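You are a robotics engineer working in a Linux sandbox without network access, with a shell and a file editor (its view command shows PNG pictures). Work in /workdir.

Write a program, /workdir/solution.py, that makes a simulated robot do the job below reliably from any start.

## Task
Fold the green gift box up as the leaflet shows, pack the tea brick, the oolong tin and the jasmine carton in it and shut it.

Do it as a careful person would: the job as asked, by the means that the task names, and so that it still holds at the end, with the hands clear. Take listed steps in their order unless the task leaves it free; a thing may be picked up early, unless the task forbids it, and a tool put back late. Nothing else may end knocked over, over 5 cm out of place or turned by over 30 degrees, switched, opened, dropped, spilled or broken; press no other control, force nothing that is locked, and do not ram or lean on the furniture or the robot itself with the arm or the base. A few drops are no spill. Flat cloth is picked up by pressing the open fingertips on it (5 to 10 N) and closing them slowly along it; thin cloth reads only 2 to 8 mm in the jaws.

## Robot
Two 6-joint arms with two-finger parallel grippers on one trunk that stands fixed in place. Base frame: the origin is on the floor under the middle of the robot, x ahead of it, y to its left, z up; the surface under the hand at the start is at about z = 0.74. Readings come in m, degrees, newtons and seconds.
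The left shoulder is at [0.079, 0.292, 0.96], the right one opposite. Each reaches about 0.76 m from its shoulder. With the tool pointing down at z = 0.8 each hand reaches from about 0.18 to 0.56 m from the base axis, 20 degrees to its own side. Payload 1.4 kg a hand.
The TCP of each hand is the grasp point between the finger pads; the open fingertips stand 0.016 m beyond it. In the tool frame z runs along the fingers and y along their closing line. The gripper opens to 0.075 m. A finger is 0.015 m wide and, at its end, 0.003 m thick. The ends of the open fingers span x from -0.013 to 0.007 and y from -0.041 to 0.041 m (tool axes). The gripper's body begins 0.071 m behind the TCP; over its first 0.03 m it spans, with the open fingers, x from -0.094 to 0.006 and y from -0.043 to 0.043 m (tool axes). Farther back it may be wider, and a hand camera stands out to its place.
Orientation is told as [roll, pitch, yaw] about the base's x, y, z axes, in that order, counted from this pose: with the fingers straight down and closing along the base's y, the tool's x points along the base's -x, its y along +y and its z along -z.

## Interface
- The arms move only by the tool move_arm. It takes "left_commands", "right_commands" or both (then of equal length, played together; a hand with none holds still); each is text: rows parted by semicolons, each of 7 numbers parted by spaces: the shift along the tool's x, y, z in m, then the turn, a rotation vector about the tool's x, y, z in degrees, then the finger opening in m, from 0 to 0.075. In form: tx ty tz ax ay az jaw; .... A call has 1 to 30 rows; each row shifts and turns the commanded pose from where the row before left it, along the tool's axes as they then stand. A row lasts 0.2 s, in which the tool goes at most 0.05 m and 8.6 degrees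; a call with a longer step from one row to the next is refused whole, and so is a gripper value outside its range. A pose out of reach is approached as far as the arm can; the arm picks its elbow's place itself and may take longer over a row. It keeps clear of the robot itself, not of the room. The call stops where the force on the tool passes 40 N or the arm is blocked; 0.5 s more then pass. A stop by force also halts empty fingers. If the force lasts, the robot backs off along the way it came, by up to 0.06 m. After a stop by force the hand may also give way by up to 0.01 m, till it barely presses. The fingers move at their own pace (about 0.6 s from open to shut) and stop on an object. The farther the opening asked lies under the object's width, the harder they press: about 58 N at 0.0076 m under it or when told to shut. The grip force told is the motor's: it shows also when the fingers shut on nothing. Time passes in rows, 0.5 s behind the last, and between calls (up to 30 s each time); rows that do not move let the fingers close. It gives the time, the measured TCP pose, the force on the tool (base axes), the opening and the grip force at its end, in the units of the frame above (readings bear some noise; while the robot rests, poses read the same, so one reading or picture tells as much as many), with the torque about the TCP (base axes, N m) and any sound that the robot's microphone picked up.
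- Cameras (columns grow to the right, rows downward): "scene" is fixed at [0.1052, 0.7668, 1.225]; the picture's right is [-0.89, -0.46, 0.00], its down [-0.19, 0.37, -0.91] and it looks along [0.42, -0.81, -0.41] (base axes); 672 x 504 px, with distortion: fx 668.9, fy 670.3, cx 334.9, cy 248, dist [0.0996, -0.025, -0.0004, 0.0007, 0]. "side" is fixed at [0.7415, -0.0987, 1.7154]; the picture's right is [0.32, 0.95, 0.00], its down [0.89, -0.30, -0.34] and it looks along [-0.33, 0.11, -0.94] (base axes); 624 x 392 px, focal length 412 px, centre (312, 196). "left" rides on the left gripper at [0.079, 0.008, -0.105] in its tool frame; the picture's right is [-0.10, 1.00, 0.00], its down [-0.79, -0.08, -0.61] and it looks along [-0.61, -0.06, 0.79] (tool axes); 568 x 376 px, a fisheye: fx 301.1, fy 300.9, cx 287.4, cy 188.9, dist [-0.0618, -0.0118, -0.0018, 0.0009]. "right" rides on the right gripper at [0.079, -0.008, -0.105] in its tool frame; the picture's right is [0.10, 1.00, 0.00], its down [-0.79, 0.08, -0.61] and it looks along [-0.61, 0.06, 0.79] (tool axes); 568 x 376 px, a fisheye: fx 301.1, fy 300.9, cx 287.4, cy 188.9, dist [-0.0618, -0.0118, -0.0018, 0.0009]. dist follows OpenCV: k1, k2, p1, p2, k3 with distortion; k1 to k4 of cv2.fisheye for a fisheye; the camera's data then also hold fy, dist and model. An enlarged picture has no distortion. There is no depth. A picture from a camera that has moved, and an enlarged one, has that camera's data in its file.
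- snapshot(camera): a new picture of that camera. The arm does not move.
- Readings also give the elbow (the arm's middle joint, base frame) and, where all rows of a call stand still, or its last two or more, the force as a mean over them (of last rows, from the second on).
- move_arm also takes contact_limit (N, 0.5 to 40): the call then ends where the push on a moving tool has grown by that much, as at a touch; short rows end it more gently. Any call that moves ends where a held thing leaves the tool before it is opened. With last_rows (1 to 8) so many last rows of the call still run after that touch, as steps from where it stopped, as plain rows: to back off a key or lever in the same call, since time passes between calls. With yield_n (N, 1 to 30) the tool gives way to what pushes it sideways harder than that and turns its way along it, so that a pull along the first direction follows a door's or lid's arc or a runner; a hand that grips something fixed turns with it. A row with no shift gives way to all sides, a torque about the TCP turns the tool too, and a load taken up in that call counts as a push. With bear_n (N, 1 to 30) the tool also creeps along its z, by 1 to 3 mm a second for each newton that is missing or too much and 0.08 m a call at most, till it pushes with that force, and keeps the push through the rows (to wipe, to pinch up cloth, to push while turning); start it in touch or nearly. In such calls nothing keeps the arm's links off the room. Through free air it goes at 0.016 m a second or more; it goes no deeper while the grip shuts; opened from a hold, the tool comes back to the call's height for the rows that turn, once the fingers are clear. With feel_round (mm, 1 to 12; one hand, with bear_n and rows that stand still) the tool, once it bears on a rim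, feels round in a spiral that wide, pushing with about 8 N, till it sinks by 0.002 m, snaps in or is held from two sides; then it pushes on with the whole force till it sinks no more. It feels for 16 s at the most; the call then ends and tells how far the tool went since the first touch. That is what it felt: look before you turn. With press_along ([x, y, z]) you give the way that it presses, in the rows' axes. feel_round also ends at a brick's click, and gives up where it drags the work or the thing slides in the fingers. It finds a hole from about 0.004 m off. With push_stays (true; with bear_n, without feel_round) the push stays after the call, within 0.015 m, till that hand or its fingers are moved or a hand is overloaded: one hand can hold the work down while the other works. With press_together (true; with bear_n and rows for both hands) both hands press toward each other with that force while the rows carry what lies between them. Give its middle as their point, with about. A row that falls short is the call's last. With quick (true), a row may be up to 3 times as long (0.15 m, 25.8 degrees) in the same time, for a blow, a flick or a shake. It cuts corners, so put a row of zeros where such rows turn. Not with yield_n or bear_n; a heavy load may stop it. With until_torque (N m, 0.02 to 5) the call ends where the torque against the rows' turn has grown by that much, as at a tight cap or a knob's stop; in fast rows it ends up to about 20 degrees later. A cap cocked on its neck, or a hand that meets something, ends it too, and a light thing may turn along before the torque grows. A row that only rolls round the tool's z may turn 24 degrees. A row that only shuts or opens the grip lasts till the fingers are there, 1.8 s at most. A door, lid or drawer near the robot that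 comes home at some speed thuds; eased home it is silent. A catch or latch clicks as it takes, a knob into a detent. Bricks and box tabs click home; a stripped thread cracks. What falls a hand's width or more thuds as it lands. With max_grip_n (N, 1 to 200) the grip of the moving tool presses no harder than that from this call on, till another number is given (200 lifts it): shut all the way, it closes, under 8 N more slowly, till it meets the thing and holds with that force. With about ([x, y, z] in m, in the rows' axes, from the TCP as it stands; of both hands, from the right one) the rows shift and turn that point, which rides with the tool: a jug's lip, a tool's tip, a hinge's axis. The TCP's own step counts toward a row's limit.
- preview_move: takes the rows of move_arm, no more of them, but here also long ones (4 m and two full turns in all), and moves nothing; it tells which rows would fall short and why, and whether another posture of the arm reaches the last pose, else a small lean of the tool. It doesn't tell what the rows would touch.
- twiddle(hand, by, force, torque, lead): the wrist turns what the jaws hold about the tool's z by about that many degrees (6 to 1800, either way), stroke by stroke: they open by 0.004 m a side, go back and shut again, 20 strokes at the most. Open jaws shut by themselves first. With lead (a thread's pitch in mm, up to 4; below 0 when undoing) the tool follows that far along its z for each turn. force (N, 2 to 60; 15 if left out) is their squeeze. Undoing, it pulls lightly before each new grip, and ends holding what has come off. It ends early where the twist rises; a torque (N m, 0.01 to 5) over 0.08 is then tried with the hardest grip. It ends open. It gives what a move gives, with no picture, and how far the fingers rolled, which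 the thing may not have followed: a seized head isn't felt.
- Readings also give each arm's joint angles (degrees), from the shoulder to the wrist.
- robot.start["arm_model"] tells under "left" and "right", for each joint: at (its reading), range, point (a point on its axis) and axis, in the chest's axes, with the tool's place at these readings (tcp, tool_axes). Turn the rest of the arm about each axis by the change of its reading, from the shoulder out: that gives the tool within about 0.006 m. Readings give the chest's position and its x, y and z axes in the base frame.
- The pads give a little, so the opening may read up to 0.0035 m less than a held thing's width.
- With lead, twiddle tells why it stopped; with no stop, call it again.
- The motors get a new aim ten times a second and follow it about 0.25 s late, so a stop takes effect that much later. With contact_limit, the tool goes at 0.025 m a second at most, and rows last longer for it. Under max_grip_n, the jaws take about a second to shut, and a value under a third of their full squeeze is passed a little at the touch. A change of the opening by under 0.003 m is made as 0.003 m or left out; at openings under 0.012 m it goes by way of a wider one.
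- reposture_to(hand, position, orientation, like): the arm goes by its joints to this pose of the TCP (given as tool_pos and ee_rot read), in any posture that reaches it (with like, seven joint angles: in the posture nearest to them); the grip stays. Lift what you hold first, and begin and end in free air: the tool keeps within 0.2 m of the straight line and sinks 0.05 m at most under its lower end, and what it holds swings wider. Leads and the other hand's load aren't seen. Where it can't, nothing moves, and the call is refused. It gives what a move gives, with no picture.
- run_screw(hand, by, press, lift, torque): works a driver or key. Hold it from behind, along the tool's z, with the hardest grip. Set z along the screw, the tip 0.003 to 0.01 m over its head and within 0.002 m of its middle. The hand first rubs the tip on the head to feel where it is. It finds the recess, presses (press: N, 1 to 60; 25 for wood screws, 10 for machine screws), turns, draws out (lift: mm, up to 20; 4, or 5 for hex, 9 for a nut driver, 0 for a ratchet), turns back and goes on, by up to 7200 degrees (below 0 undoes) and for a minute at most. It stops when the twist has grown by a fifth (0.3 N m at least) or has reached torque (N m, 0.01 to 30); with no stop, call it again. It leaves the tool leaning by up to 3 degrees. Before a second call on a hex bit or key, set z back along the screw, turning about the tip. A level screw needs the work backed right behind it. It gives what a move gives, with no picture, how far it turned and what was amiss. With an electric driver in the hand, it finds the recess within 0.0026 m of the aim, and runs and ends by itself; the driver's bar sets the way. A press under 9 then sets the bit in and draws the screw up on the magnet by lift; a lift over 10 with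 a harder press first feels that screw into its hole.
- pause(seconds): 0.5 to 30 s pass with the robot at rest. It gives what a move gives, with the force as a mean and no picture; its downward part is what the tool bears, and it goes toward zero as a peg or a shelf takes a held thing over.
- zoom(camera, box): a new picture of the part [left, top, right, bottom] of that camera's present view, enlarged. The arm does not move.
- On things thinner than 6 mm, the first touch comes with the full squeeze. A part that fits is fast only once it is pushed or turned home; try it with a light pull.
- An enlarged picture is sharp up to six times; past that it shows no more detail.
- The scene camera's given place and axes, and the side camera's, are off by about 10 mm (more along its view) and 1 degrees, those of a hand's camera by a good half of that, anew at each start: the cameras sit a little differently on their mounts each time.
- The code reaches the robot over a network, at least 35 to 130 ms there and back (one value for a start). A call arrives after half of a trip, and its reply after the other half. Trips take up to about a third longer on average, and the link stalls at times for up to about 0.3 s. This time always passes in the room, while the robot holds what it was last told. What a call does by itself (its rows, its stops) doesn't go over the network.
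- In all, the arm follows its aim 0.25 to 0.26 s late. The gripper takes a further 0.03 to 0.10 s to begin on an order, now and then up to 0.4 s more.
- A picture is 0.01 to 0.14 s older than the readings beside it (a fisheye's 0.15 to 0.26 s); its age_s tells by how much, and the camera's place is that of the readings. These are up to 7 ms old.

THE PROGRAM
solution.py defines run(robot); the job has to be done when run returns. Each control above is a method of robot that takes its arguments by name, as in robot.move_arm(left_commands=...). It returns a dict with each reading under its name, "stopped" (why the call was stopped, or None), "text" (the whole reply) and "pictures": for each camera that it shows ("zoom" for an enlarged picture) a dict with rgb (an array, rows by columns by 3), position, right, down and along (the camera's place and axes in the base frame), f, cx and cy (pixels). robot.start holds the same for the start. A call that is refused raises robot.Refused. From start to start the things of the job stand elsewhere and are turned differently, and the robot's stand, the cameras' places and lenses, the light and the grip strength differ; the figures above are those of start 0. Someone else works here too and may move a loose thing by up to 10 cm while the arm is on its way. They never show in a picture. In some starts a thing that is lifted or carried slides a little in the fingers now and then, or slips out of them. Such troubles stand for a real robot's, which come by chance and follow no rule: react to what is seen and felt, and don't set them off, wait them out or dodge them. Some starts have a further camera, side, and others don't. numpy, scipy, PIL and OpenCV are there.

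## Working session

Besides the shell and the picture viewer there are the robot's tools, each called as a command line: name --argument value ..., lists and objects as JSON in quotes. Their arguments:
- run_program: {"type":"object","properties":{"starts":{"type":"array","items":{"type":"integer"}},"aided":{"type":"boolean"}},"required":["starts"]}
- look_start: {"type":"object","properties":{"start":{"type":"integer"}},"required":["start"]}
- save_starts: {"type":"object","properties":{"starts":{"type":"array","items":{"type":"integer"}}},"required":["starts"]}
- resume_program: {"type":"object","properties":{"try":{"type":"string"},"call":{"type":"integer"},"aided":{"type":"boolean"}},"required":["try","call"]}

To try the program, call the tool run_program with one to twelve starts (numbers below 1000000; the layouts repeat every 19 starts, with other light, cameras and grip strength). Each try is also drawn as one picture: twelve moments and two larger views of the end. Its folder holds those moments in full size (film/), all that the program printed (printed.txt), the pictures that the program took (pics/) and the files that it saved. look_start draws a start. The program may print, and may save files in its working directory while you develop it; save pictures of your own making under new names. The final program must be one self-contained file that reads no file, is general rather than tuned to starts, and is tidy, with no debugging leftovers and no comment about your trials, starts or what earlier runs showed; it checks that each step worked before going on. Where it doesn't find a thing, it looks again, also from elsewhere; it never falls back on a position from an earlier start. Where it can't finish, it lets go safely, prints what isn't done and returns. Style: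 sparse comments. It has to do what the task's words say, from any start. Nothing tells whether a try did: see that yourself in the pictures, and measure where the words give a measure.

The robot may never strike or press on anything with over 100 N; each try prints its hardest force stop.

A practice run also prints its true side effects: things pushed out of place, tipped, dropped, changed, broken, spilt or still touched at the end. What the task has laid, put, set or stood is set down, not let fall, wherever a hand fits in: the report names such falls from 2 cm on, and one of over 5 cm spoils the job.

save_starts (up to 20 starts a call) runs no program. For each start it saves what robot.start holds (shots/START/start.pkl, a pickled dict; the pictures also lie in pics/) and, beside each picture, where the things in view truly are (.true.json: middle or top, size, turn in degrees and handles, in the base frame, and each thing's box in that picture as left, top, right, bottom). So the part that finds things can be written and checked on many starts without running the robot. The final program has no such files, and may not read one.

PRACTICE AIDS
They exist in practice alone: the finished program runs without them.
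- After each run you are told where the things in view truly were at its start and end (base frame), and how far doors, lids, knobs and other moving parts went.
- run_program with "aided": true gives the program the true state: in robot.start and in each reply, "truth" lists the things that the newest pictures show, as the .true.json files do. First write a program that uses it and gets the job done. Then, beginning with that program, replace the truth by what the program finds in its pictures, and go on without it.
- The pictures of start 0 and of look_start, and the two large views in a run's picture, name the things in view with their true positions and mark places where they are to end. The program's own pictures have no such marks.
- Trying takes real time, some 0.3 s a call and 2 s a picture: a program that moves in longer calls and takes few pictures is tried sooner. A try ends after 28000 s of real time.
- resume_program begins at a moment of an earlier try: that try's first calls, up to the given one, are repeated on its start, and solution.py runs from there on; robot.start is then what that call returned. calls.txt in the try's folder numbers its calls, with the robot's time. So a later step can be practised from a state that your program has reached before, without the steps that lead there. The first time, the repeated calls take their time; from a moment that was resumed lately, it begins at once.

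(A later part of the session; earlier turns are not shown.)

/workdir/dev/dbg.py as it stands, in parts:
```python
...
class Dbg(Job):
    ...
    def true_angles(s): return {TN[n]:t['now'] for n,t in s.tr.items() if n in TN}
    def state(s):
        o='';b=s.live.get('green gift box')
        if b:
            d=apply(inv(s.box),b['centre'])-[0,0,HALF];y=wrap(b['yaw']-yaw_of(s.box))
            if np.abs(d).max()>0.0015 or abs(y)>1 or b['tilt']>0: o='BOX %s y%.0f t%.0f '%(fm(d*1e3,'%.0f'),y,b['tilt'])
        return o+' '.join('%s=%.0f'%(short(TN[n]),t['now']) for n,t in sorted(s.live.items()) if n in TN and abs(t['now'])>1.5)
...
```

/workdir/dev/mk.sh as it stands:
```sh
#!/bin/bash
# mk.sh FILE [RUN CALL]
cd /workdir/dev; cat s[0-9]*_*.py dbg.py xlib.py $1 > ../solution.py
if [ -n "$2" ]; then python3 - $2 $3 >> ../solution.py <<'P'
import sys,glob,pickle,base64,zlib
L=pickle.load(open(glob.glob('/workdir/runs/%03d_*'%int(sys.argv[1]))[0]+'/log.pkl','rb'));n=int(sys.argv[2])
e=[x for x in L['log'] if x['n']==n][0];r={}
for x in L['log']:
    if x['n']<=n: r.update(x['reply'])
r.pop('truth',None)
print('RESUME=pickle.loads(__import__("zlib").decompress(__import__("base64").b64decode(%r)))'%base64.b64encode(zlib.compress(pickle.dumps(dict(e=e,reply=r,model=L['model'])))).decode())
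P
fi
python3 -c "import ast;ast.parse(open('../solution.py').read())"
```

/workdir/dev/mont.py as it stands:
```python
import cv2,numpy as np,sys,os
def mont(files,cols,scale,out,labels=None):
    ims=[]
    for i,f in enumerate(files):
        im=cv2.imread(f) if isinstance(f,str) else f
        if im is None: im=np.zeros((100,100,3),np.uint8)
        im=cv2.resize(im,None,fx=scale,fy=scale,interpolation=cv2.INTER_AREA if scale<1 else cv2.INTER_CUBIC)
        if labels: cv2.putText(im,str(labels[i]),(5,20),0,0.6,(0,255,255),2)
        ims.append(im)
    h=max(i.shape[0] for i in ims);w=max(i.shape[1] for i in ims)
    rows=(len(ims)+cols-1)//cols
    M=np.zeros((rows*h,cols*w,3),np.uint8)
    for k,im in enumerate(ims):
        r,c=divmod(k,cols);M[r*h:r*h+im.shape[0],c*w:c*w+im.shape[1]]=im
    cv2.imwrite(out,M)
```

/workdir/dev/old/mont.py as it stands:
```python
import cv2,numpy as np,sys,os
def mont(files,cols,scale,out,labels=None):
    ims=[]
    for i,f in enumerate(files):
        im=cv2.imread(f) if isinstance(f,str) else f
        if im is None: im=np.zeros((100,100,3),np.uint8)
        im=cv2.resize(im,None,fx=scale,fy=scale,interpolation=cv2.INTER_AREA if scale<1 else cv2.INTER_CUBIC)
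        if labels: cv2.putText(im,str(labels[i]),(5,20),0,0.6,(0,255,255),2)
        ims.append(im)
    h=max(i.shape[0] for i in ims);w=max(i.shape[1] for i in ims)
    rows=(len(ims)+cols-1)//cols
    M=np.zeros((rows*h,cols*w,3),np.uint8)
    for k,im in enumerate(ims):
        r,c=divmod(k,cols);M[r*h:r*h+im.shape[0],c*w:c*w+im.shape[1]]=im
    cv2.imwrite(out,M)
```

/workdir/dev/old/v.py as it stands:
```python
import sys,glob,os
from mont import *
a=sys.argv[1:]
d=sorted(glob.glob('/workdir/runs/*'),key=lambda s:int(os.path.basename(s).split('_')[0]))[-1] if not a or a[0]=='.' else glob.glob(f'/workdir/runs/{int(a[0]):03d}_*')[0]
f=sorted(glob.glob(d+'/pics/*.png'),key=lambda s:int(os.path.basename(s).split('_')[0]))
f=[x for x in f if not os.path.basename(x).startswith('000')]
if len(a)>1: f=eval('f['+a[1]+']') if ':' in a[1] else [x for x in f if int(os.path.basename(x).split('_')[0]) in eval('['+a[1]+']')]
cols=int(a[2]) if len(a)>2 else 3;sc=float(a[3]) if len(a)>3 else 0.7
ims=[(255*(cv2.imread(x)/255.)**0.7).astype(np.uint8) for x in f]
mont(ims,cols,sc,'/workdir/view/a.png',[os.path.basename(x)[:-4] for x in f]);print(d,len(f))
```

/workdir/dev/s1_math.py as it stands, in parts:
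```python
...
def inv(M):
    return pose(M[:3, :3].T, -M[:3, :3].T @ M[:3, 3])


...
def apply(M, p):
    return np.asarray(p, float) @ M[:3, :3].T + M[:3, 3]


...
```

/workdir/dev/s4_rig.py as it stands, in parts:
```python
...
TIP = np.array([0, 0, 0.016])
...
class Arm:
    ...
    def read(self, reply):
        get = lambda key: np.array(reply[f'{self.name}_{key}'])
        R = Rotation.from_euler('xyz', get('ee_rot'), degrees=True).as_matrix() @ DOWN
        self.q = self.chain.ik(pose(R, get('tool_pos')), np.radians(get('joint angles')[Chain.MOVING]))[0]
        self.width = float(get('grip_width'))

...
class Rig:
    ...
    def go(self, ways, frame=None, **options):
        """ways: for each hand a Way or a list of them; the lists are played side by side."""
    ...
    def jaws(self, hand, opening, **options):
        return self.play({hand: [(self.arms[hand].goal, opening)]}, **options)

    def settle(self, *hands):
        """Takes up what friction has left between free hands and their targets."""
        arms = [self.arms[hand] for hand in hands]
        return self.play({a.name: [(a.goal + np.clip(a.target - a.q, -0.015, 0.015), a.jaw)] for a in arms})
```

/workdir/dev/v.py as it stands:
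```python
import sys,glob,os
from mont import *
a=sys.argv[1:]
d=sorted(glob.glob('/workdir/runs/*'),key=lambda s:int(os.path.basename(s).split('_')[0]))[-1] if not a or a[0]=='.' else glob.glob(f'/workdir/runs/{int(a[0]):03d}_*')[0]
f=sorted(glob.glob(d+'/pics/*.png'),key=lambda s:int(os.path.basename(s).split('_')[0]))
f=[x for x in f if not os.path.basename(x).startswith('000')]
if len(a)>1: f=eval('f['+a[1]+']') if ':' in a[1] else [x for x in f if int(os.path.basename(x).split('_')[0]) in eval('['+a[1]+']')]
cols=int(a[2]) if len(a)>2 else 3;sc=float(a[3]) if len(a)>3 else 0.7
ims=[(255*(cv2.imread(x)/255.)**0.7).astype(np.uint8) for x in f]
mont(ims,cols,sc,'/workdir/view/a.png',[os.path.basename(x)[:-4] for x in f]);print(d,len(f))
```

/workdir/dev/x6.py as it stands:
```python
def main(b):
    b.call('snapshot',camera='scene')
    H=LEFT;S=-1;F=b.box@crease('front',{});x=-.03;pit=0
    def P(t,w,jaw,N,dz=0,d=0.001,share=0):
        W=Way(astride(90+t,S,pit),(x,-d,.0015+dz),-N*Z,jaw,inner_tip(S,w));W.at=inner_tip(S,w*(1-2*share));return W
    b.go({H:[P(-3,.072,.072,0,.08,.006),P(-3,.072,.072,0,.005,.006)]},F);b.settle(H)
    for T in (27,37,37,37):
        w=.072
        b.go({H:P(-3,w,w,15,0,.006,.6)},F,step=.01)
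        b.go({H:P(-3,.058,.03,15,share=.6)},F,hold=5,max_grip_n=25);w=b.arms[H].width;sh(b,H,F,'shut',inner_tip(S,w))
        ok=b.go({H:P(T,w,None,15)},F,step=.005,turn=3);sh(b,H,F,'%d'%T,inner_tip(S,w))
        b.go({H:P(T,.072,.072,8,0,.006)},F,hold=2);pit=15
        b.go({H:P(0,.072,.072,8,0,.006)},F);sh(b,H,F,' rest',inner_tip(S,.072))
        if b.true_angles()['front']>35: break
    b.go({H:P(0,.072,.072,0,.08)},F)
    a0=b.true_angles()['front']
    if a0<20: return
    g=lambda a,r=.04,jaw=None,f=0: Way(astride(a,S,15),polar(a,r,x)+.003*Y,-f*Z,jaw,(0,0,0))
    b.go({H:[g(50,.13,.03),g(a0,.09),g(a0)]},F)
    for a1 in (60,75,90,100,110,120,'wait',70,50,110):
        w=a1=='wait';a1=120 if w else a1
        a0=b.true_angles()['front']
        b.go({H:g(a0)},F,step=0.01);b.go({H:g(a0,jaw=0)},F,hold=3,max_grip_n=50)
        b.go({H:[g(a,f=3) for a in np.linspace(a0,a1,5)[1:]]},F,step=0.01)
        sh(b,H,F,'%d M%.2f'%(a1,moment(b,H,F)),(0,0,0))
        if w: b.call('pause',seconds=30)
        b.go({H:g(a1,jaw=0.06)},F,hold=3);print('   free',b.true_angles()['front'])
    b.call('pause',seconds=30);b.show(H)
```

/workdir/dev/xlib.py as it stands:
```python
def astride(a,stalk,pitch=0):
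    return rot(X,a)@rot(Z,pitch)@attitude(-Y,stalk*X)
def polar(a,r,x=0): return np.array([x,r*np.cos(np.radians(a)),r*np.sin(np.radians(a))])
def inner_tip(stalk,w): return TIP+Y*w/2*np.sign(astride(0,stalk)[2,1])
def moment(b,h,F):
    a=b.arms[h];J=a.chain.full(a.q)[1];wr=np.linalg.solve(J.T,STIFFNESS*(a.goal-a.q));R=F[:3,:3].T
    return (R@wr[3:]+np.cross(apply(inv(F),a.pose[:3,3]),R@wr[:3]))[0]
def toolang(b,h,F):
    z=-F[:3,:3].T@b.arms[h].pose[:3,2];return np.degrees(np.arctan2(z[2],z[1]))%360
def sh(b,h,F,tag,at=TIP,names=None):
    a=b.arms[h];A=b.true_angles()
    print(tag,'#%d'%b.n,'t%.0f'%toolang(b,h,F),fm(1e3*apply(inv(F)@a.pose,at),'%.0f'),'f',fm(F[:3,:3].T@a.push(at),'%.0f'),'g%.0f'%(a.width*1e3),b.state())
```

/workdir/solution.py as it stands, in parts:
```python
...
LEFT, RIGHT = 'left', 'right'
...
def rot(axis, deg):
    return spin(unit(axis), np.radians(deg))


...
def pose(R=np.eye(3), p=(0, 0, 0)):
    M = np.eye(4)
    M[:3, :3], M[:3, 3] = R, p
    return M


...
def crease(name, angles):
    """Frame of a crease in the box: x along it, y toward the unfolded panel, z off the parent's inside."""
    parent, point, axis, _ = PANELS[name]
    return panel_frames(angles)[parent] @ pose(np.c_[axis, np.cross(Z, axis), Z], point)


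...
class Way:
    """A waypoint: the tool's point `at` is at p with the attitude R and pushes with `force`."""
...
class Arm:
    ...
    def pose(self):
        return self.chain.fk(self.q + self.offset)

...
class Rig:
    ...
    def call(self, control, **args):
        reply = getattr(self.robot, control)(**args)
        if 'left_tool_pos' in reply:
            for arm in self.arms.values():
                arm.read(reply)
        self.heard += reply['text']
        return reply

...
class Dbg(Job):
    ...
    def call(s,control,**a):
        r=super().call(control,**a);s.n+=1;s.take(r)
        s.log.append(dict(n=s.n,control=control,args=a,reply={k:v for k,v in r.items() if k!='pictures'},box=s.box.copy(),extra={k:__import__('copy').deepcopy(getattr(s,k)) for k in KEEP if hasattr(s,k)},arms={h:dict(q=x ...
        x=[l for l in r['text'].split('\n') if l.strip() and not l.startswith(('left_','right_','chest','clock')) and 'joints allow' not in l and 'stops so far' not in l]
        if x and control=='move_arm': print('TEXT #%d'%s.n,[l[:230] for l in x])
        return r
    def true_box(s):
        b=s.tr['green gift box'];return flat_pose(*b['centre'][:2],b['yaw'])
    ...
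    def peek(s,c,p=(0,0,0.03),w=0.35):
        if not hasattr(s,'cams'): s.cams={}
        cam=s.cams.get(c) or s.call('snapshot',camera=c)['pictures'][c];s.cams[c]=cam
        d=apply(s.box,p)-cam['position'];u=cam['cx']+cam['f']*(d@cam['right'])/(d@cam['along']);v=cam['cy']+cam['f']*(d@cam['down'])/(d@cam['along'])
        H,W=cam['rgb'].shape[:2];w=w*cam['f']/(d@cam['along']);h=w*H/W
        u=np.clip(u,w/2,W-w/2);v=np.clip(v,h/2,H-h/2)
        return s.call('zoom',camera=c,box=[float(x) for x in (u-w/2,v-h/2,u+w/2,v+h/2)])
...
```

View /workdir/view/a.png

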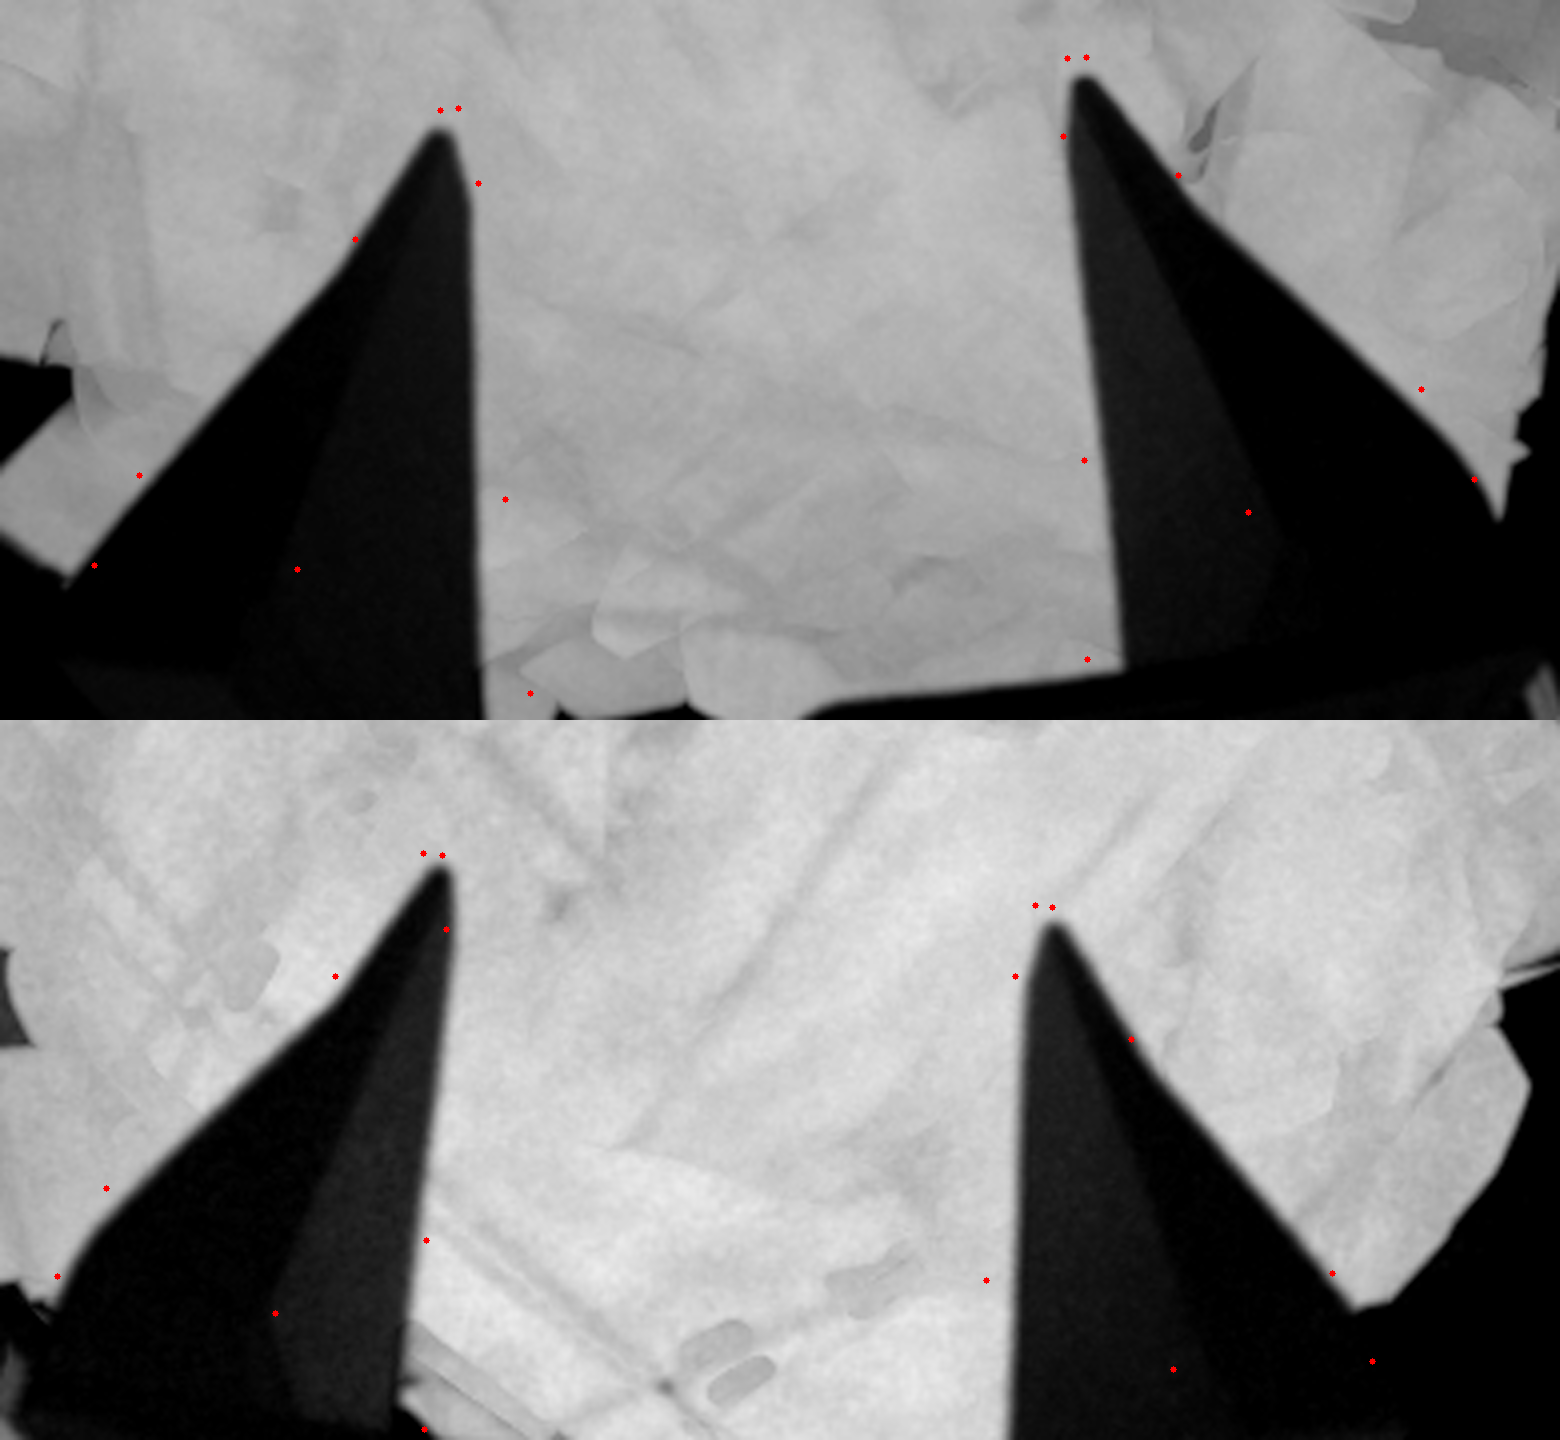

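```bash
cd /workdir/dev; python3 - <<'E'
s=open('x6.py').read()
a=s.index("    b.go({H:[P(-3");c=s.index("    b.go({H:P(0,.072,.072,0,.08)},F)")
s=s[:a]+"""    for T in (27,37,37,37):
        w=.075
        b.go({H:[P(-3,w,w,0,.03,.010),P(-3,w,w,0,.004,.010)]},F);b.settle(H)
        b.go({H:P(-3,w,w,22,0,.010,.1)},F,step=.01)
        b.go({H:P(-3,.066,.04,22,0,.008,.1)},F,hold=5,max_grip_n=16);w=b.arms[H].width;sh(b,H,F,'shut',inner_tip(S,w))
        ok=b.go({H:P(10,w,None,22,0,.005)},F,step=.005,turn=3);w=b.arms[H].width;sh(b,H,F,'10',inner_tip(S,w))
        ok=b.go({H:P(T,w,None,20,0,.002)},F,step=.005,turn=3,max_grip_n=22);sh(b,H,F,'%d'%T,inner_tip(S,w))
        b.go({H:P(T,.072,.072,3,0,.006)},F,hold=2);pit=15
        b.go({H:P(0,.072,.072,0,0.01,.006)},F);print('  rest',b.state())
        if b.true_angles()['front']>35: break
"""+s[c:]
open('x6.py','w').write(s)
E
./mk.sh x6.py 18 68; python3 dry.py 25
```

```text
dry: 38 lines []
```

resume_program --try "018_start1" --call 68 --aided true

```text
start 1: the program ran to its end; ended at 356 s after 77 calls; force stops 9, the hardest at 46 N; side effects: none; picture: runs/025_start1/film.png
truly, at the start (base frame, m): green gift box middle [0.416, -0.169, 0.741], turned 175.0 degrees; tea brick middle [0.422, 0.198, 0.75], turned -94.0 degrees; green gift box inside top [0.415, -0.173, 0.743], turned 175.0 degrees; oolong tin middle [0.396, 0.279, 0.751], turned -149.0 degrees; jasmine carton middle [0.462, -0.5, 0.751], turned 97.0 degrees; green gift box right back ear middle [0.296, -0.241, 0.741], turned to 0.0 degrees (shut 90.0, open 0.0); green gift box right outer wall middle [0.294, -0.159, 0.741], turned to -0.0 degrees (shut 90.0, open 0.0); green gift box back wall middle [0.409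, -0.252, 0.741], turned to -0.0 degrees (shut 90.0, open 0.0); green gift box right lid wing middle [0.299, -0.325, 0.741], turned to 0.0 degrees (shut 90.0, open 0.0); green gift box right wall top middle [0.261, -0.156, 0.741], turned to 0.0 degrees (shut 90.0, open 0.0); green gift box right inner wall middle [0.23, -0.153, 0.741], turned to 0.0 degrees (shut 90.0, open 0.0); green gift box lid middle [0.402, -0.333, 0.741], turned to -0.0 degrees (shut 90.0, open 0.0); green gift box right front ear middle [0.309, -0.078, 0.741], turned to -0.0 degrees (shut 90.0, open 0.0); green gift box front wall middle [0.423, -0.087, 0.741], turned to 0.0 degrees (shut 90.0, open 0.0); green gift box tuck flap middle [0.395, -0.41, 0.741], turned to -0.0 degrees (shut 90.0, open 0.0); green gift box left back ear middle [0.522, -0.26, 0.741], turned to 0.0 degrees (shut 90.0, open 0.0)
truly, at the end (base frame, m): green gift box middle [0.418, -0.115, 0.742], turned -176.0 degrees; tea brick middle [0.422, 0.198, 0.75], turned -94.0 degrees; green gift box inside top [0.418, -0.119, 0.743], turned -176.0 degrees; oolong tin middle [0.396, 0.279, 0.751], turned -149.0 degrees; jasmine carton middle [0.462, -0.5, 0.751], turned 97.0 degrees; green gift box front wall middle [0.412, -0.035, 0.754], turned to 25.2 degrees (shut 90.0, open 0.0); green gift box right front ear middle [0.299, -0.044, 0.753], turned to 0.0 degrees (shut 90.0, open 0.0); green gift box right outer wall middle [0.295, -0.124, 0.742], turned to 0.0 degrees (shut 90.0, open 0.0); green gift box left front ear middle [0.525, -0.028, 0.753], turned to 0.2 degrees (shut 90.0, open 0.0); green gift box right wall top middle [0.263, -0.126, 0.742], turned to -0.0 degrees (shut 90.0, open 0.0); green gift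 box right inner wall middle [0.231, -0.128, 0.742], turned to -0.0 degrees (shut 90.0, open 0.0); green gift box left outer wall middle [0.54, -0.107, 0.742], turned to 0.0 degrees (shut 90.0, open 0.0); green gift box back wall middle [0.423, -0.198, 0.742], turned to -0.5 degrees (shut 90.0, open 0.0); green gift box right back ear middle [0.31, -0.204, 0.742], turned to 0.1 degrees (shut 90.0, open 0.0); green gift box left wall top middle [0.572, -0.104, 0.742], turned to -0.1 degrees (shut 90.0, open 0.0); green gift box right lid wing middle [0.326, -0.287, 0.742], turned to 0.2 degrees (shut 90.0, open 0.0)
truly, parts that move: green gift box right back ear turns from 90 (shut) to 0 (open) degrees: 0 at the start, 0 to 0.1 on the way, 0.1 at the end; green gift box right outer wall turns from 90 (shut) to 0 (open) degrees: -0 at the start, -0 to 0.8 on the way, 0 at the end; green gift box back wall turns from 90 (shut) to 0 (open) degrees: -0 at the start, -0.5 to 0.3 on the way, -0.5 at the end; green gift box right lid wing turns from 90 (shut) to 0 (open) degrees: 0 at the start, 0 to 0.2 on the way, 0.2 at the end; green gift box right wall top turns from 90 (shut) to 0 (open) degrees: 0 at the start, 0 to 0 on the way, -0 at the end; green gift box right inner wall turns from 90 (shut) to 0 (open) degrees: 0 at the start, 0 to 0 on the way, -0 at the end; green gift box lid turns from 90 (shut) to 0 (open) degrees: -0 at the start, -0 to -0 on the way, 0 at the end; green gift box right front ear turns from 90 (shut) to 0 (open) degrees: -0 at the start, -0 to -0 on the way, 0 at the end
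1 y-1 t0 front=32
60 M0.35 #106 t59 -25 21 35 f -1 2 -1 g3 BOX -6 -1 -0 y-1 t0 front=58
   free 32.1
75 M0.37 #110 t71 -24 2 49 f 1 1 -7 g2 BOX -10 12 -0 y-1 t0 front=70
   free 33.5
90 M0.11 #114 t91 -34 9 33 f -0 -0 -0 g0 BOX -13 39 1 y1 t0 front=31
   free 30.5
100 M-0.36 #118 t100 -32 -2 34 f 0 0 -1 g0 BOX -23 81 1 y2 t0 front=28
   free 28.0
TEXT #120 ['stopped in row 14 (left hand): the force on the tool passed its limit at 42 N (the readings are from after the stop); the commanded pose is now the measured one']
TEXT #121 ['stopped in row 3 (left hand): the force on the tool passed its limit at 40 N (the readings are from after the stop); the commanded pose is now the measured one']
110 M1.62 #122 t110 -31 -10 30 f -1 -0 0 g0 BOX -28 91 1 y2 t0 front=25
   free 25.2
TEXT #124 ['stopped in row 15 (left hand): the force on the tool passed its limit at 46 N (the readings are from after the stop); the commanded pose is now the measured one']
TEXT #125 ['stopped in row 3 (left hand): the force on the tool passed its limit at 40 N (the readings are from after the stop); the commanded pose is now the measured one']
120 M1.57 #126 t119 -27 -22 24 f -1 -0 1 g0 BOX -30 95 1 y2 t0 front=25
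   free 24.4
TEXT #128 ['stopped in row 16 (left hand): the force on the tool passed its limit at 45 N (the readings are from after the stop); the commanded pose is now the measured one']
TEXT #129 ['stopped in row 5 (left hand): the force on the tool passed its limit at 40 N (the readings are from after the stop); the commanded pose is now the measured one']
120 M-0.17 #130 t120 -24 -22 20 f -2 -1 2 g0 BOX -33 105 1 y4 t0 front=25
   free 25.2
TEXT #133 ['stopped in row 15 (left hand): the force on the tool passed its limit at 43 N (the readings are from after the stop); the commanded pose is now the measured one']
TEXT #134 ['stopped in row 6 (left hand): the force on the tool passed its limit at 43 N (the readings are from after the stop); the commanded pose is now the measured one']
TEXT #135 ['stopped in row 2 (left hand): the force on the tool passed its limit at 40 N (the readings are from after the stop); the commanded pose is now the measured one']
70 M0.00 #135 t59 -16 20 11 f 0 0 0 g5 BOX -33 105 1 y4 t0 front=25
   free 25.2
50 M0.43 #139 t53 -38 36 18 f -0 1 1 g0 BOX -33 105 1 y4 t0 front=25
   free 25.2
110 M1.91 #143 t110 -33 -10 31 f -0 0 -0 g0 BOX -33 105 1 y4 t0 front=25
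   free 25.2
 #145 l 26.7 -49.4 22.6 | f 0.1 0.2 0.8 g59.7 BOX -33 105 1 y4 t0 front=25
```

```bash
cd /workdir/dev; cut -c1-170 ../runs/025_start1/printed.txt | head -19
```

```text
shut #73 t89 -33 1 -6 f -0 -0 -20 g61 BOX -0 -8 1 y0 t0 
10 #74 t100 -34 -0 -5 f 0 0 -19 g60 BOX -0 -8 -0 y0 t0 front=13
27 #75 t117 -34 1 -5 f 1 -0 -18 g54 BOX -0 -8 -0 y0 t0 front=30
  rest BOX -2 0 1 y1 t0 front=8
shut #81 t89 -39 2 -5 f 0 -0 -20 g57 BOX -2 -4 1 y0 t0 front=8
10 #82 t100 -38 -0 -4 f 0 0 -20 g56 BOX -2 -4 -0 y0 t0 front=20
37 #83 t126 -38 -3 -3 f 1 1 -19 g54 BOX -2 -4 -0 y0 t0 front=46
  rest BOX -2 -3 1 y0 t0 front=18
shut #89 t89 -37 4 -5 f -0 -0 -20 g58 BOX -2 -8 1 y0 t0 front=18
10 #90 t101 -37 4 -3 f 0 0 -20 g53 BOX -2 -8 -0 y0 t0 front=30
37 #91 t126 -38 -0 -2 f 1 0 -19 g50 BOX -2 -8 -0 y0 t0 front=58
  rest BOX -3 -6 1 y0 t0 front=25
shut #97 t89 -39 2 -4 f 0 -0 -21 g58 BOX -2 -10 -0 y-1 t0 front=25
10 #98 t101 -38 6 -3 f 0 0 -20 g50 BOX -2 -10 -0 y-1 t0 front=39
37 #99 t127 -39 2 -2 f 1 -0 -19 g46 BOX -2 -10 -0 y-1 t0 front=68
  rest BOX -4 -7 1 y-1 t0 front=32
60 M0.35 #106 t59 -25 21 35 f -1 2 -1 g3 BOX -6 -1 -0 y-1 t0 front=58
   free 32.1
75 M0.37 #110 t71 -24 2 49 f 1 1 -7 g2 BOX -10 12 -0 y-1 t0 front=70
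```

```bash
cd /workdir/dev
cat > x7.py <<'E'
def main(b):
    b.call('snapshot',camera='scene')
    T=b.true_box() if 'green gift box' in b.tr else b.box
    b.box=b.box@pose(p=(-.003,-.002,0))
    F=b.box@crease('front',{});S=-1;x=-.02
    hold=lambda dz,N: Way(astride(135,S,10),(x,-.095,.0015+dz),-N*Z,0)
    def push(a,r=.046,f=0,off=0):
        n=rot(X,a)@Z;return Way(astride(35+(a-35)*.45,S,12),polar(a,r,x)-n*(.004+off),n*f,0)
    b.go({RIGHT:[hold(.08,0),hold(.01,0)]},F);b.go({RIGHT:hold(0,18)},F,step=.01)
    a0=32
    for a1,wait in ((90,0),(90,30),(110,0),(130,0),(145,0),(160,0),(175,0),(175,30)):
        b.go({LEFT:[push(a0,.10,off=.01),push(a0,.07,off=.008),push(a0,off=.008)]},F)
        b.go({LEFT:[push(a,f=min(10,(a-a0)*.25)) for a in np.linspace(a0,a1,7)[1:]]},F,step=.01)
        sh(b,LEFT,F,'%d M%.2f'%(a1,moment(b,LEFT,F)))
        if wait: b.call('pause',seconds=wait)
        b.go({LEFT:[push(a,f=0) for a in np.linspace(a1,a0,5)[1:]]+[push(a0,off=.008)]},F,step=.02)
        a0=b.true_angles()['front'];print('  rest',a0)
        if a0>115: break
    b.call('pause',seconds=30);print(b.state());b.peek('scene')
E
./mk.sh x7.py 25 101; python3 dry.py 50
```

```text
dry: 18 lines []
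```

resume_program --try "025_start1" --call 101 --aided true

```text
start 1: the program ran to its end; ended at 376 s after 32 calls; force stops 1, the hardest at 40 N; side effects: gift box is still touched; gift box front is still touched; picture: runs/026_start1/film.png
truly, at the start (base frame, m): green gift box middle [0.416, -0.169, 0.741], turned 175.0 degrees; tea brick middle [0.422, 0.198, 0.75], turned -94.0 degrees; green gift box inside top [0.415, -0.173, 0.743], turned 175.0 degrees; oolong tin middle [0.396, 0.279, 0.751], turned -149.0 degrees; jasmine carton middle [0.462, -0.5, 0.751], turned 97.0 degrees; green gift box right back ear middle [0.296, -0.241, 0.741], turned to 0.0 degrees (shut 90.0, open 0.0); green gift box right outer wall middle [0.294, -0.159, 0.741], turned to -0.0 degrees (shut 90.0, open 0.0); green gift box back wall middle [0.409, -0.252, 0.741], turned to -0.0 degrees (shut 90.0, open 0.0); green gift box right lid wing middle [0.299, -0.325, 0.741], turned to 0.0 degrees (shut 90.0, open 0.0); green gift box right wall top middle [0.261, -0.156, 0.741], turned to 0.0 degrees (shut 90.0, open 0.0); green gift box right inner wall middle [0.23, -0.153, 0.741], turned to 0.0 degrees (shut 90.0, open 0.0); green gift box lid middle [0.402, -0.333, 0.741], turned to -0.0 degrees (shut 90.0, open 0.0); green gift box right front ear middle [0.309, -0.078, 0.741], turned to -0.0 degrees (shut 90.0, open 0.0); green gift box front wall middle [0.423, -0.087, 0.741], turned to 0.0 degrees (shut 90.0, open 0.0); green gift box tuck flap middle [0.395, -0.41, 0.741], turned to -0.0 degrees (shut 90.0, open 0.0); green gift box left back ear middle [0.522, -0.26, 0.741], turned to 0.0 degrees (shut 90.0, open 0.0)
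truly, at the end (base frame, m): green gift box middle [0.392, -0.001, 0.742], turned -179.0 degrees; tea brick middle [0.422, 0.198, 0.75], turned -94.0 degrees; green gift box inside top [0.392, -0.005, 0.743], turned -179.0 degrees; oolong tin middle [0.396, 0.279, 0.751], turned -149.0 degrees; jasmine carton middle [0.462, -0.5, 0.751], turned 97.0 degrees; green gift box front wall middle [0.391, 0.077, 0.757], turned to 33.5 degrees (shut 90.0, open 0.0); green gift box back wall middle [0.394, -0.085, 0.742], turned to -0.0 degrees (shut 90.0, open 0.0); green gift box right back ear middle [0.28, -0.085, 0.742], turned to 0.6 degrees (shut 90.0, open 0.0); green gift box right front ear middle [0.277, 0.073, 0.757], turned to 0.0 degrees (shut 90.0, open 0.0); green gift box right outer wall middle [0.27, -0.004, 0.742], turned to 0.1 degrees (shut 90.0, open 0.0); green gift box lid middle [0.396, -0.166, 0.742], turned to 0.5 degrees (shut 90.0, open 0.0); green gift box right wall top middle [0.237, -0.005, 0.742], turned to 0.0 degrees (shut 90.0, open 0.0); green gift box right lid wing middle [0.293, -0.169, 0.742], turned to 0.2 degrees (shut 90.0, open 0.0); green gift box left front ear middle [0.504, 0.078, 0.757], turned to 0.2 degrees (shut 90.0, open 0.0); green gift box left back ear middle [0.508, -0.081, 0.742], turned to 0.4 degrees (shut 90.0, open 0.0); green gift box left outer wall middle [0.515, 0.001, 0.742], turned to 0.0 degrees (shut 90.0, open 0.0)
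truly, parts that move: green gift box right back ear turns from 90 (shut) to 0 (open) degrees: 0 at the start, 0 to 0.7 on the way, 0.6 at the end; green gift box right outer wall turns from 90 (shut) to 0 (open) degrees: -0 at the start, -0 to 0.9 on the way, 0.1 at the end; green gift box back wall turns from 90 (shut) to 0 (open) degrees: -0 at the start, -0.2 to 0.3 on the way, -0 at the end; green gift box right lid wing turns from 90 (shut) to 0 (open) degrees: 0 at the start, 0 to 0.3 on the way, 0.2 at the end; green gift box right wall top turns from 90 (shut) to 0 (open) degrees: 0 at the start, 0 to 0.1 on the way, 0 at the end; green gift box right inner wall turns from 90 (shut) to 0 (open) degrees: 0 at the start, 0 to 0 on the way, -0 at the end; green gift box lid turns from 90 (shut) to 0 (open) degrees: -0 at the start, -0.1 to 0.6 on the way, 0.5 at the end; green gift box right front ear turns from 90 (shut) to 0 (open) degrees: -0 at the start, -0 to -0 on the way, 0 at the end
90 M0.84 #106 t59 -19 5 44 f -0 -10 0 g5 BOX -1 -4 1 y-1 t0 front=77
  rest 32.2
90 M0.89 #109 t61 -19 11 43 f 0 -12 -1 g6 BOX -0 -15 -0 y-1 t0 front=81
  rest 32.8
110 M0.03 #113 t71 -21 -3 43 f 0 -12 -5 g8 BOX 1 -16 -0 y-2 t0 front=99
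  rest 33.5
TEXT #115 ['stopped in row 5 (left hand): the force on the tool passed its limit at 40 N (the readings are from after the stop); the commanded pose is now the measured one']
130 M-0.21 #116 t71 -24 -60 40 f 0 -1 -1 g3 BOX 3 68 -0 y-1 t0 front=71
  rest 33.4
145 M-0.53 #119 t78 -22 -68 40 f 2 -2 -9 g3 BOX 0 72 -0 y-1 t0 front=76
  rest 33.6
160 M-0.58 #122 t84 -19 -73 41 f 3 -2 -16 g3 BOX -2 74 -0 y-1 t0 front=82
  rest 33.7
175 M0.93 #125 t91 -19 -74 41 f 3 0 -22 g3 BOX -1 72 -0 y-1 t0 front=89
  rest 33.5
175 M0.93 #128 t91 -20 -76 41 f 4 1 -22 g3 BOX -1 76 -0 y-1 t0 front=86
  rest 33.9
BOX -3 -7 1 y1 t0 front=34
```

```bash
cd /workdir/dev; python3 v.py . -1: 1 0.8
```

```text
/workdir/runs/026_start1 1
```

View /workdir/view/a.png

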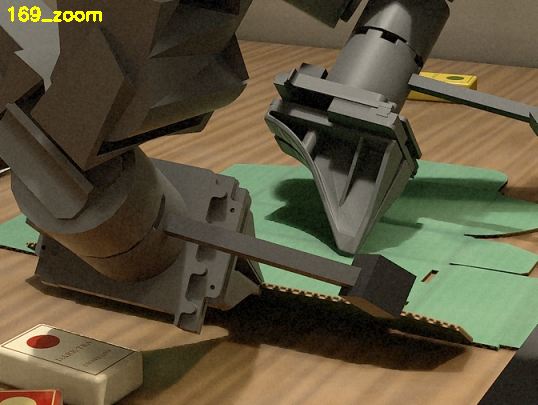

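```bash
cd /workdir/dev; python3 - <<'E'
s=open('x7.py').read()
s=s.replace("    a0=32\n","    a0=32\n    b.go({LEFT:Way(astride(32,S,15),polar(32,.10,x))},F);b.jaws(LEFT,0,hold=3)\n")
open('x7.py','w').write(s)
E
./mk.sh x7.py 25 101; python3 dry.py 50
```

```text
dry: 18 lines []
```

resume_program --try "025_start1" --call 101 --aided true

```text
start 1: the program ran to its end; ended at 385 s after 34 calls; force stops 0; side effects: gift box is still touched; gift box front is still touched; picture: runs/027_start1/film.png
truly, at the start (base frame, m): green gift box middle [0.416, -0.169, 0.741], turned 175.0 degrees; tea brick middle [0.422, 0.198, 0.75], turned -94.0 degrees; green gift box inside top [0.415, -0.173, 0.743], turned 175.0 degrees; oolong tin middle [0.396, 0.279, 0.751], turned -149.0 degrees; jasmine carton middle [0.462, -0.5, 0.751], turned 97.0 degrees; green gift box right back ear middle [0.296, -0.241, 0.741], turned to 0.0 degrees (shut 90.0, open 0.0); green gift box right outer wall middle [0.294, -0.159, 0.741], turned to -0.0 degrees (shut 90.0, open 0.0); green gift box back wall middle [0.409, -0.252, 0.741], turned to -0.0 degrees (shut 90.0, open 0.0); green gift box right lid wing middle [0.299, -0.325, 0.741], turned to 0.0 degrees (shut 90.0, open 0.0); green gift box right wall top middle [0.261, -0.156, 0.741], turned to 0.0 degrees (shut 90.0, open 0.0); green gift box right inner wall middle [0.23, -0.153, 0.741], turned to 0.0 degrees (shut 90.0, open 0.0); green gift box lid middle [0.402, -0.333, 0.741], turned to -0.0 degrees (shut 90.0, open 0.0); green gift box right front ear middle [0.309, -0.078, 0.741], turned to -0.0 degrees (shut 90.0, open 0.0); green gift box front wall middle [0.423, -0.087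, 0.741], turned to 0.0 degrees (shut 90.0, open 0.0); green gift box tuck flap middle [0.395, -0.41, 0.741], turned to -0.0 degrees (shut 90.0, open 0.0); green gift box left back ear middle [0.522, -0.26, 0.741], turned to 0.0 degrees (shut 90.0, open 0.0)
truly, at the end (base frame, m): green gift box middle [0.39, -0.002, 0.741], turned 179.0 degrees; tea brick middle [0.436, 0.23, 0.75], turned -104.0 degrees; green gift box inside top [0.39, -0.006, 0.743], turned 179.0 degrees; oolong tin middle [0.391, 0.301, 0.751], turned -149.0 degrees; jasmine carton middle [0.462, -0.5, 0.751], turned 97.0 degrees; green gift box back wall middle [0.389, -0.085, 0.741], turned to 0.0 degrees (shut 90.0, open 0.0); green gift box front wall middle [0.392, 0.081, 0.747], turned to 10.6 degrees (shut 90.0, open 0.0); green gift box right back ear middle [0.275, -0.081, 0.742], turned to 0.1 degrees (shut 90.0, open 0.0); green gift box right front ear middle [0.278, 0.082, 0.747], turned to 0.0 degrees (shut 90.0, open 0.0); green gift box lid middle [0.387, -0.166, 0.742], turned to 0.3 degrees (shut 90.0, open 0.0); green gift box right outer wall middle [0.268, 0.001, 0.742], turned to 0.8 degrees (shut 90.0, open 0.0); green gift box right lid wing middle [0.284, -0.165, 0.742], turned to 0.1 degrees (shut 90.0, open 0.0); green gift box left back ear middle [0.502, -0.085, 0.742], turned to 0.2 degrees (shut 90.0, open 0.0); green gift box left front ear middle [0.505, 0.077, 0.747], turned to 0.1 degrees (shut 90.0, open 0.0); green gift box right wall top middle [0.235, 0.001, 0.742], turned to -0.1 degrees (shut 90.0, open 0.0); green gift box left outer wall middle [0.513, -0.004, 0.742], turned to 0.4 degrees (shut 90.0, open 0.0)
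truly, parts that move: green gift box right back ear turns from 90 (shut) to 0 (open) degrees: 0 at the start, 0 to 0.1 on the way, 0.1 at the end; green gift box right outer wall turns from 90 (shut) to 0 (open) degrees: -0 at the start, -0 to 0.9 on the way, 0.8 at the end; green gift box back wall turns from 90 (shut) to 0 (open) degrees: -0 at the start, -0 to 0.1 on the way, 0 at the end; green gift box right lid wing turns from 90 (shut) to 0 (open) degrees: 0 at the start, 0 to 0.2 on the way, 0.1 at the end; green gift box right wall top turns from 90 (shut) to 0 (open) degrees: 0 at the start, -0.1 to 0 on the way, -0.1 at the end; green gift box right inner wall turns from 90 (shut) to 0 (open) degrees: 0 at the start, -0.1 to 0 on the way, -0.1 at the end; green gift box lid turns from 90 (shut) to 0 (open) degrees: -0 at the start, -0 to 0.4 on the way, 0.3 at the end; green gift box right front ear turns from 90 (shut) to 0 (open) degrees: -0 at the start, -0 to -0 on the way, 0 at the end
90 M0.22 #108 t52 -20 -28 62 f -0 -1 2 g0 BOX -1 -5 -0 y-1 t0 front=53
  rest 25.8
90 M0.66 #111 t49 -18 -37 71 f -0 1 1 g0 BOX -1 -5 1 y-1 t0 front=50
  rest 20.6
110 M0.22 #115 t60 -19 -53 60 f -0 0 0 g0 BOX -1 -5 -0 y-1 t0 front=49
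  rest 16.8
130 M0.50 #118 t71 -21 -60 39 f -0 0 -0 g0 BOX -1 -5 1 y-1 t0 front=47
  rest 15.3
145 M0.35 #121 t80 -25 -59 19 f 0 0 -0 g0 BOX -1 -6 -0 y-1 t0 front=44
  rest 13.4
160 M0.22 #124 t89 -28 -54 -0 f -0 0 -0 g0 BOX -1 -6 -0 y-1 t0 front=43
  rest 15.6
175 M-0.30 #127 t96 -26 -50 -2 f 1 0 -6 g0 BOX -1 -6 -0 y-1 t0 front=43
  rest 13.2
175 M0.89 #130 t97 -26 -49 -2 f 1 0 -6 g0 BOX -1 -6 -0 y-1 t0 front=42
  rest 11.0
BOX -1 -6 -0 y-1 t0 front=11
```

```bash
cd /workdir/dev; cat >> xlib.py <<'E'
def sweep(b,H,F,a0,a1,r,x,att,off=.004,verbose=False,stride=12):
    a,f=a0,0.
    for i in range(25):
        nxt=min(a+stride,a1);n=rot(X,nxt)@Z
        ok=b.go({H:Way(att(nxt),polar(nxt,r,x)-n*off,(f+.5)*n-.15*f*polar(nxt,1),0)},F,step=.012)
        p=apply(inv(F)@b.arms[H].pose,TIP);a=np.degrees(np.arctan2(p[2],p[1])+np.arcsin(off/r))
        if a<-90: a+=360
        f=max(0,F[:3,:3].T@b.arms[H].push()@(rot(X,a)@Z))
        if verbose: print('   a%.0f r%.0f f%.1f'%(a,1e3*np.hypot(*p[1:]),f),b.state())
        if a>a1-2 or not ok or f>20: break
    return a,f
E
cat > x7.py <<'E'
def main(b):
    b.call('snapshot',camera='scene')
    b.box=b.box@pose(p=(-.003,-.002,0))
    F=b.box@crease('front',{});S=-1;x=-.02
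    hold=lambda dz,N: Way(astride(135,S,10),(x,-.095,.0015+dz),-N*Z,0)
    att=lambda a:astride(42+(a-35)*.4,S,12)
    def push(a,r=.04,off=0): return Way(att(a),polar(a,r,x)-rot(X,a)@Z*(.004+off),jaw=0)
    b.go({RIGHT:[hold(.08,0),hold(.01,0)]},F);b.go({RIGHT:hold(0,20)},F,step=.01)
    a0=32
    b.go({LEFT:Way(astride(40,S,15),polar(35,.08,x))},F);b.jaws(LEFT,0,hold=3)
    b.go({LEFT:[push(a0,.07,off=.01),push(a0,off=.008)]},F)
    for a1,wait in ((90,0),(90,30),(110,0),(130,0),(145,0),(160,0),(175,0),(175,30)):
        a,f=sweep(b,LEFT,F,a0,a1,.04,x,att)
        sh(b,LEFT,F,'%d a%.0f f%.1f'%(a1,a,f))
        if wait: b.call('pause',seconds=wait)
        b.go({LEFT:[push(u) for u in np.linspace(a,a0,5)]+[push(a0,off=.006)]},F,step=.02)
        a0=b.true_angles()['front'];print('  rest',a0)
        if a0>115: break
    b.call('pause',seconds=30);print(b.state());b.peek('scene')
E
./mk.sh x7.py 25 101; python3 dry.py 50
```

```text
dry: 18 lines []
```

resume_program --try "025_start1" --call 101 --aided true

```text
start 1: the program ran to its end; ended at 420 s after 129 calls; force stops 0; side effects: gift box is still touched; picture: runs/028_start1/film.png
truly, at the start (base frame, m): green gift box middle [0.416, -0.169, 0.741], turned 175.0 degrees; tea brick middle [0.422, 0.198, 0.75], turned -94.0 degrees; green gift box inside top [0.415, -0.173, 0.743], turned 175.0 degrees; oolong tin middle [0.396, 0.279, 0.751], turned -149.0 degrees; jasmine carton middle [0.462, -0.5, 0.751], turned 97.0 degrees; green gift box right back ear middle [0.296, -0.241, 0.741], turned to 0.0 degrees (shut 90.0, open 0.0); green gift box right outer wall middle [0.294, -0.159, 0.741], turned to -0.0 degrees (shut 90.0, open 0.0); green gift box back wall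 middle [0.409, -0.252, 0.741], turned to -0.0 degrees (shut 90.0, open 0.0); green gift box right lid wing middle [0.299, -0.325, 0.741], turned to 0.0 degrees (shut 90.0, open 0.0); green gift box right wall top middle [0.261, -0.156, 0.741], turned to 0.0 degrees (shut 90.0, open 0.0); green gift box right inner wall middle [0.23, -0.153, 0.741], turned to 0.0 degrees (shut 90.0, open 0.0); green gift box lid middle [0.402, -0.333, 0.741], turned to -0.0 degrees (shut 90.0, open 0.0); green gift box right front ear middle [0.309, -0.078, 0.741], turned to -0.0 degrees (shut 90.0, open 0.0); green gift box front wall middle [0.423, -0.087, 0.741], turned to 0.0 degrees (shut 90.0, open 0.0); green gift box tuck flap middle [0.395, -0.41, 0.741], turned to -0.0 degrees (shut 90.0, open 0.0); green gift box left back ear middle [0.522, -0.26, 0.741], turned to 0.0 degrees (shut 90.0, open 0.0)
truly, at the end (base frame, m): green gift box middle [0.39, -0.003, 0.741], turned 179.0 degrees; tea brick middle [0.422, 0.198, 0.75], turned -94.0 degrees; green gift box inside top [0.39, -0.007, 0.743], turned 179.0 degrees; oolong tin middle [0.396, 0.279, 0.751], turned -149.0 degrees; jasmine carton middle [0.462, -0.5, 0.751], turned 97.0 degrees; green gift box back wall middle [0.388, -0.086, 0.742], turned to 0.1 degrees (shut 90.0, open 0.0); green gift box front wall middle [0.391, 0.048, 0.77], turned to 96.4 degrees (shut 90.0, open 0.0); green gift box right front ear middle [0.285, 0.067, 0.771], turned to -44.7 degrees (shut 90.0, open 0.0); green gift box right back ear middle [0.275, -0.082, 0.742], turned to 0.1 degrees (shut 90.0, open 0.0); green gift box lid middle [0.387, -0.167, 0.742], turned to -0.1 degrees (shut 90.0, open 0.0); green gift box right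 outer wall middle [0.267, -0.001, 0.742], turned to 0.2 degrees (shut 90.0, open 0.0); green gift box right lid wing middle [0.284, -0.166, 0.742], turned to 0.1 degrees (shut 90.0, open 0.0); green gift box left front ear middle [0.498, 0.063, 0.771], turned to -44.7 degrees (shut 90.0, open 0.0); green gift box left back ear middle [0.502, -0.087, 0.742], turned to 0.2 degrees (shut 90.0, open 0.0); green gift box right wall top middle [0.235, 0.0, 0.742], turned to -0.0 degrees (shut 90.0, open 0.0); green gift box left outer wall middle [0.512, -0.005, 0.742], turned to 0.1 degrees (shut 90.0, open 0.0)
truly, parts that move: green gift box right back ear turns from 90 (shut) to 0 (open) degrees: 0 at the start, 0 to 0.1 on the way, 0.1 at the end; green gift box right outer wall turns from 90 (shut) to 0 (open) degrees: -0 at the start, -0 to 0.6 on the way, 0.2 at the end; green gift box back wall turns from 90 (shut) to 0 (open) degrees: -0 at the start, -0 to 1.6 on the way, 0.1 at the end; green gift box right lid wing turns from 90 (shut) to 0 (open) degrees: 0 at the start, 0 to 0.2 on the way, 0.1 at the end; green gift box right wall top turns from 90 (shut) to 0 (open) degrees: 0 at the start, 0 to 0 on the way, -0 at the end; green gift box right inner wall turns from 90 (shut) to 0 (open) degrees: 0 at the start, 0 to 0 on the way, -0 at the end; green gift box lid turns from 90 (shut) to 0 (open) degrees: -0 at the start, -0.1 to -0 on the way, -0.1 at the end; green gift box right front ear turns from 90 (shut) to 0 (open) degrees: -0 at the start, -78 to -0 on the way, -44.7 at the end
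90 a89 f4.4 #117 t64 -20 4 38 f -0 -4 0 g0 BOX -1 -5 1 y-1 t1 front=84
  rest 42.0
90 a89 f4.4 #133 t64 -21 5 37 f 0 -4 0 g0 BOX -1 -5 2 y-1 t1 front=83
  rest 48.5
110 a109 f3.5 #150 t72 -23 -9 36 f 0 -3 -1 g0 BOX -1 -5 -0 y-1 t0 front=104
  rest 57.0
130 a129 f3.8 #165 t80 -23 -20 31 f 0 -3 -2 g0 BOX -1 -5 -0 y-1 t0 front=122
  rest 63.4
145 a144 f6.1 #178 t86 -23 -29 26 f 1 -3 -6 g0 BOX -1 -5 -0 y-1 t0 front=136 Lfe=-3 Rfe=-3
  rest 74.4
160 a158 f17.8 #193 t92 -23 -35 18 f 1 -4 -18 g0 BOX -1 -5 -0 y-1 t0 front=148 Lfe=-31 Rfe=-31
  rest 84.8
175 a172 f20.4 #208 t98 -21 -37 9 f 0 1 -21 g0 BOX -1 -5 -0 y-1 t0 front=160 Lfe=-75 Rfe=-75
  rest 91.2
175 a171 f20.9 #225 t99 -19 -36 9 f 0 1 -21 g0 BOX -1 -5 -0 y-1 t0 front=161 Lfe=-78 Rfe=-78
  rest 96.5
BOX -1 -5 -0 y-1 t0 front=96 Lfe=-45 Rfe=-45
```

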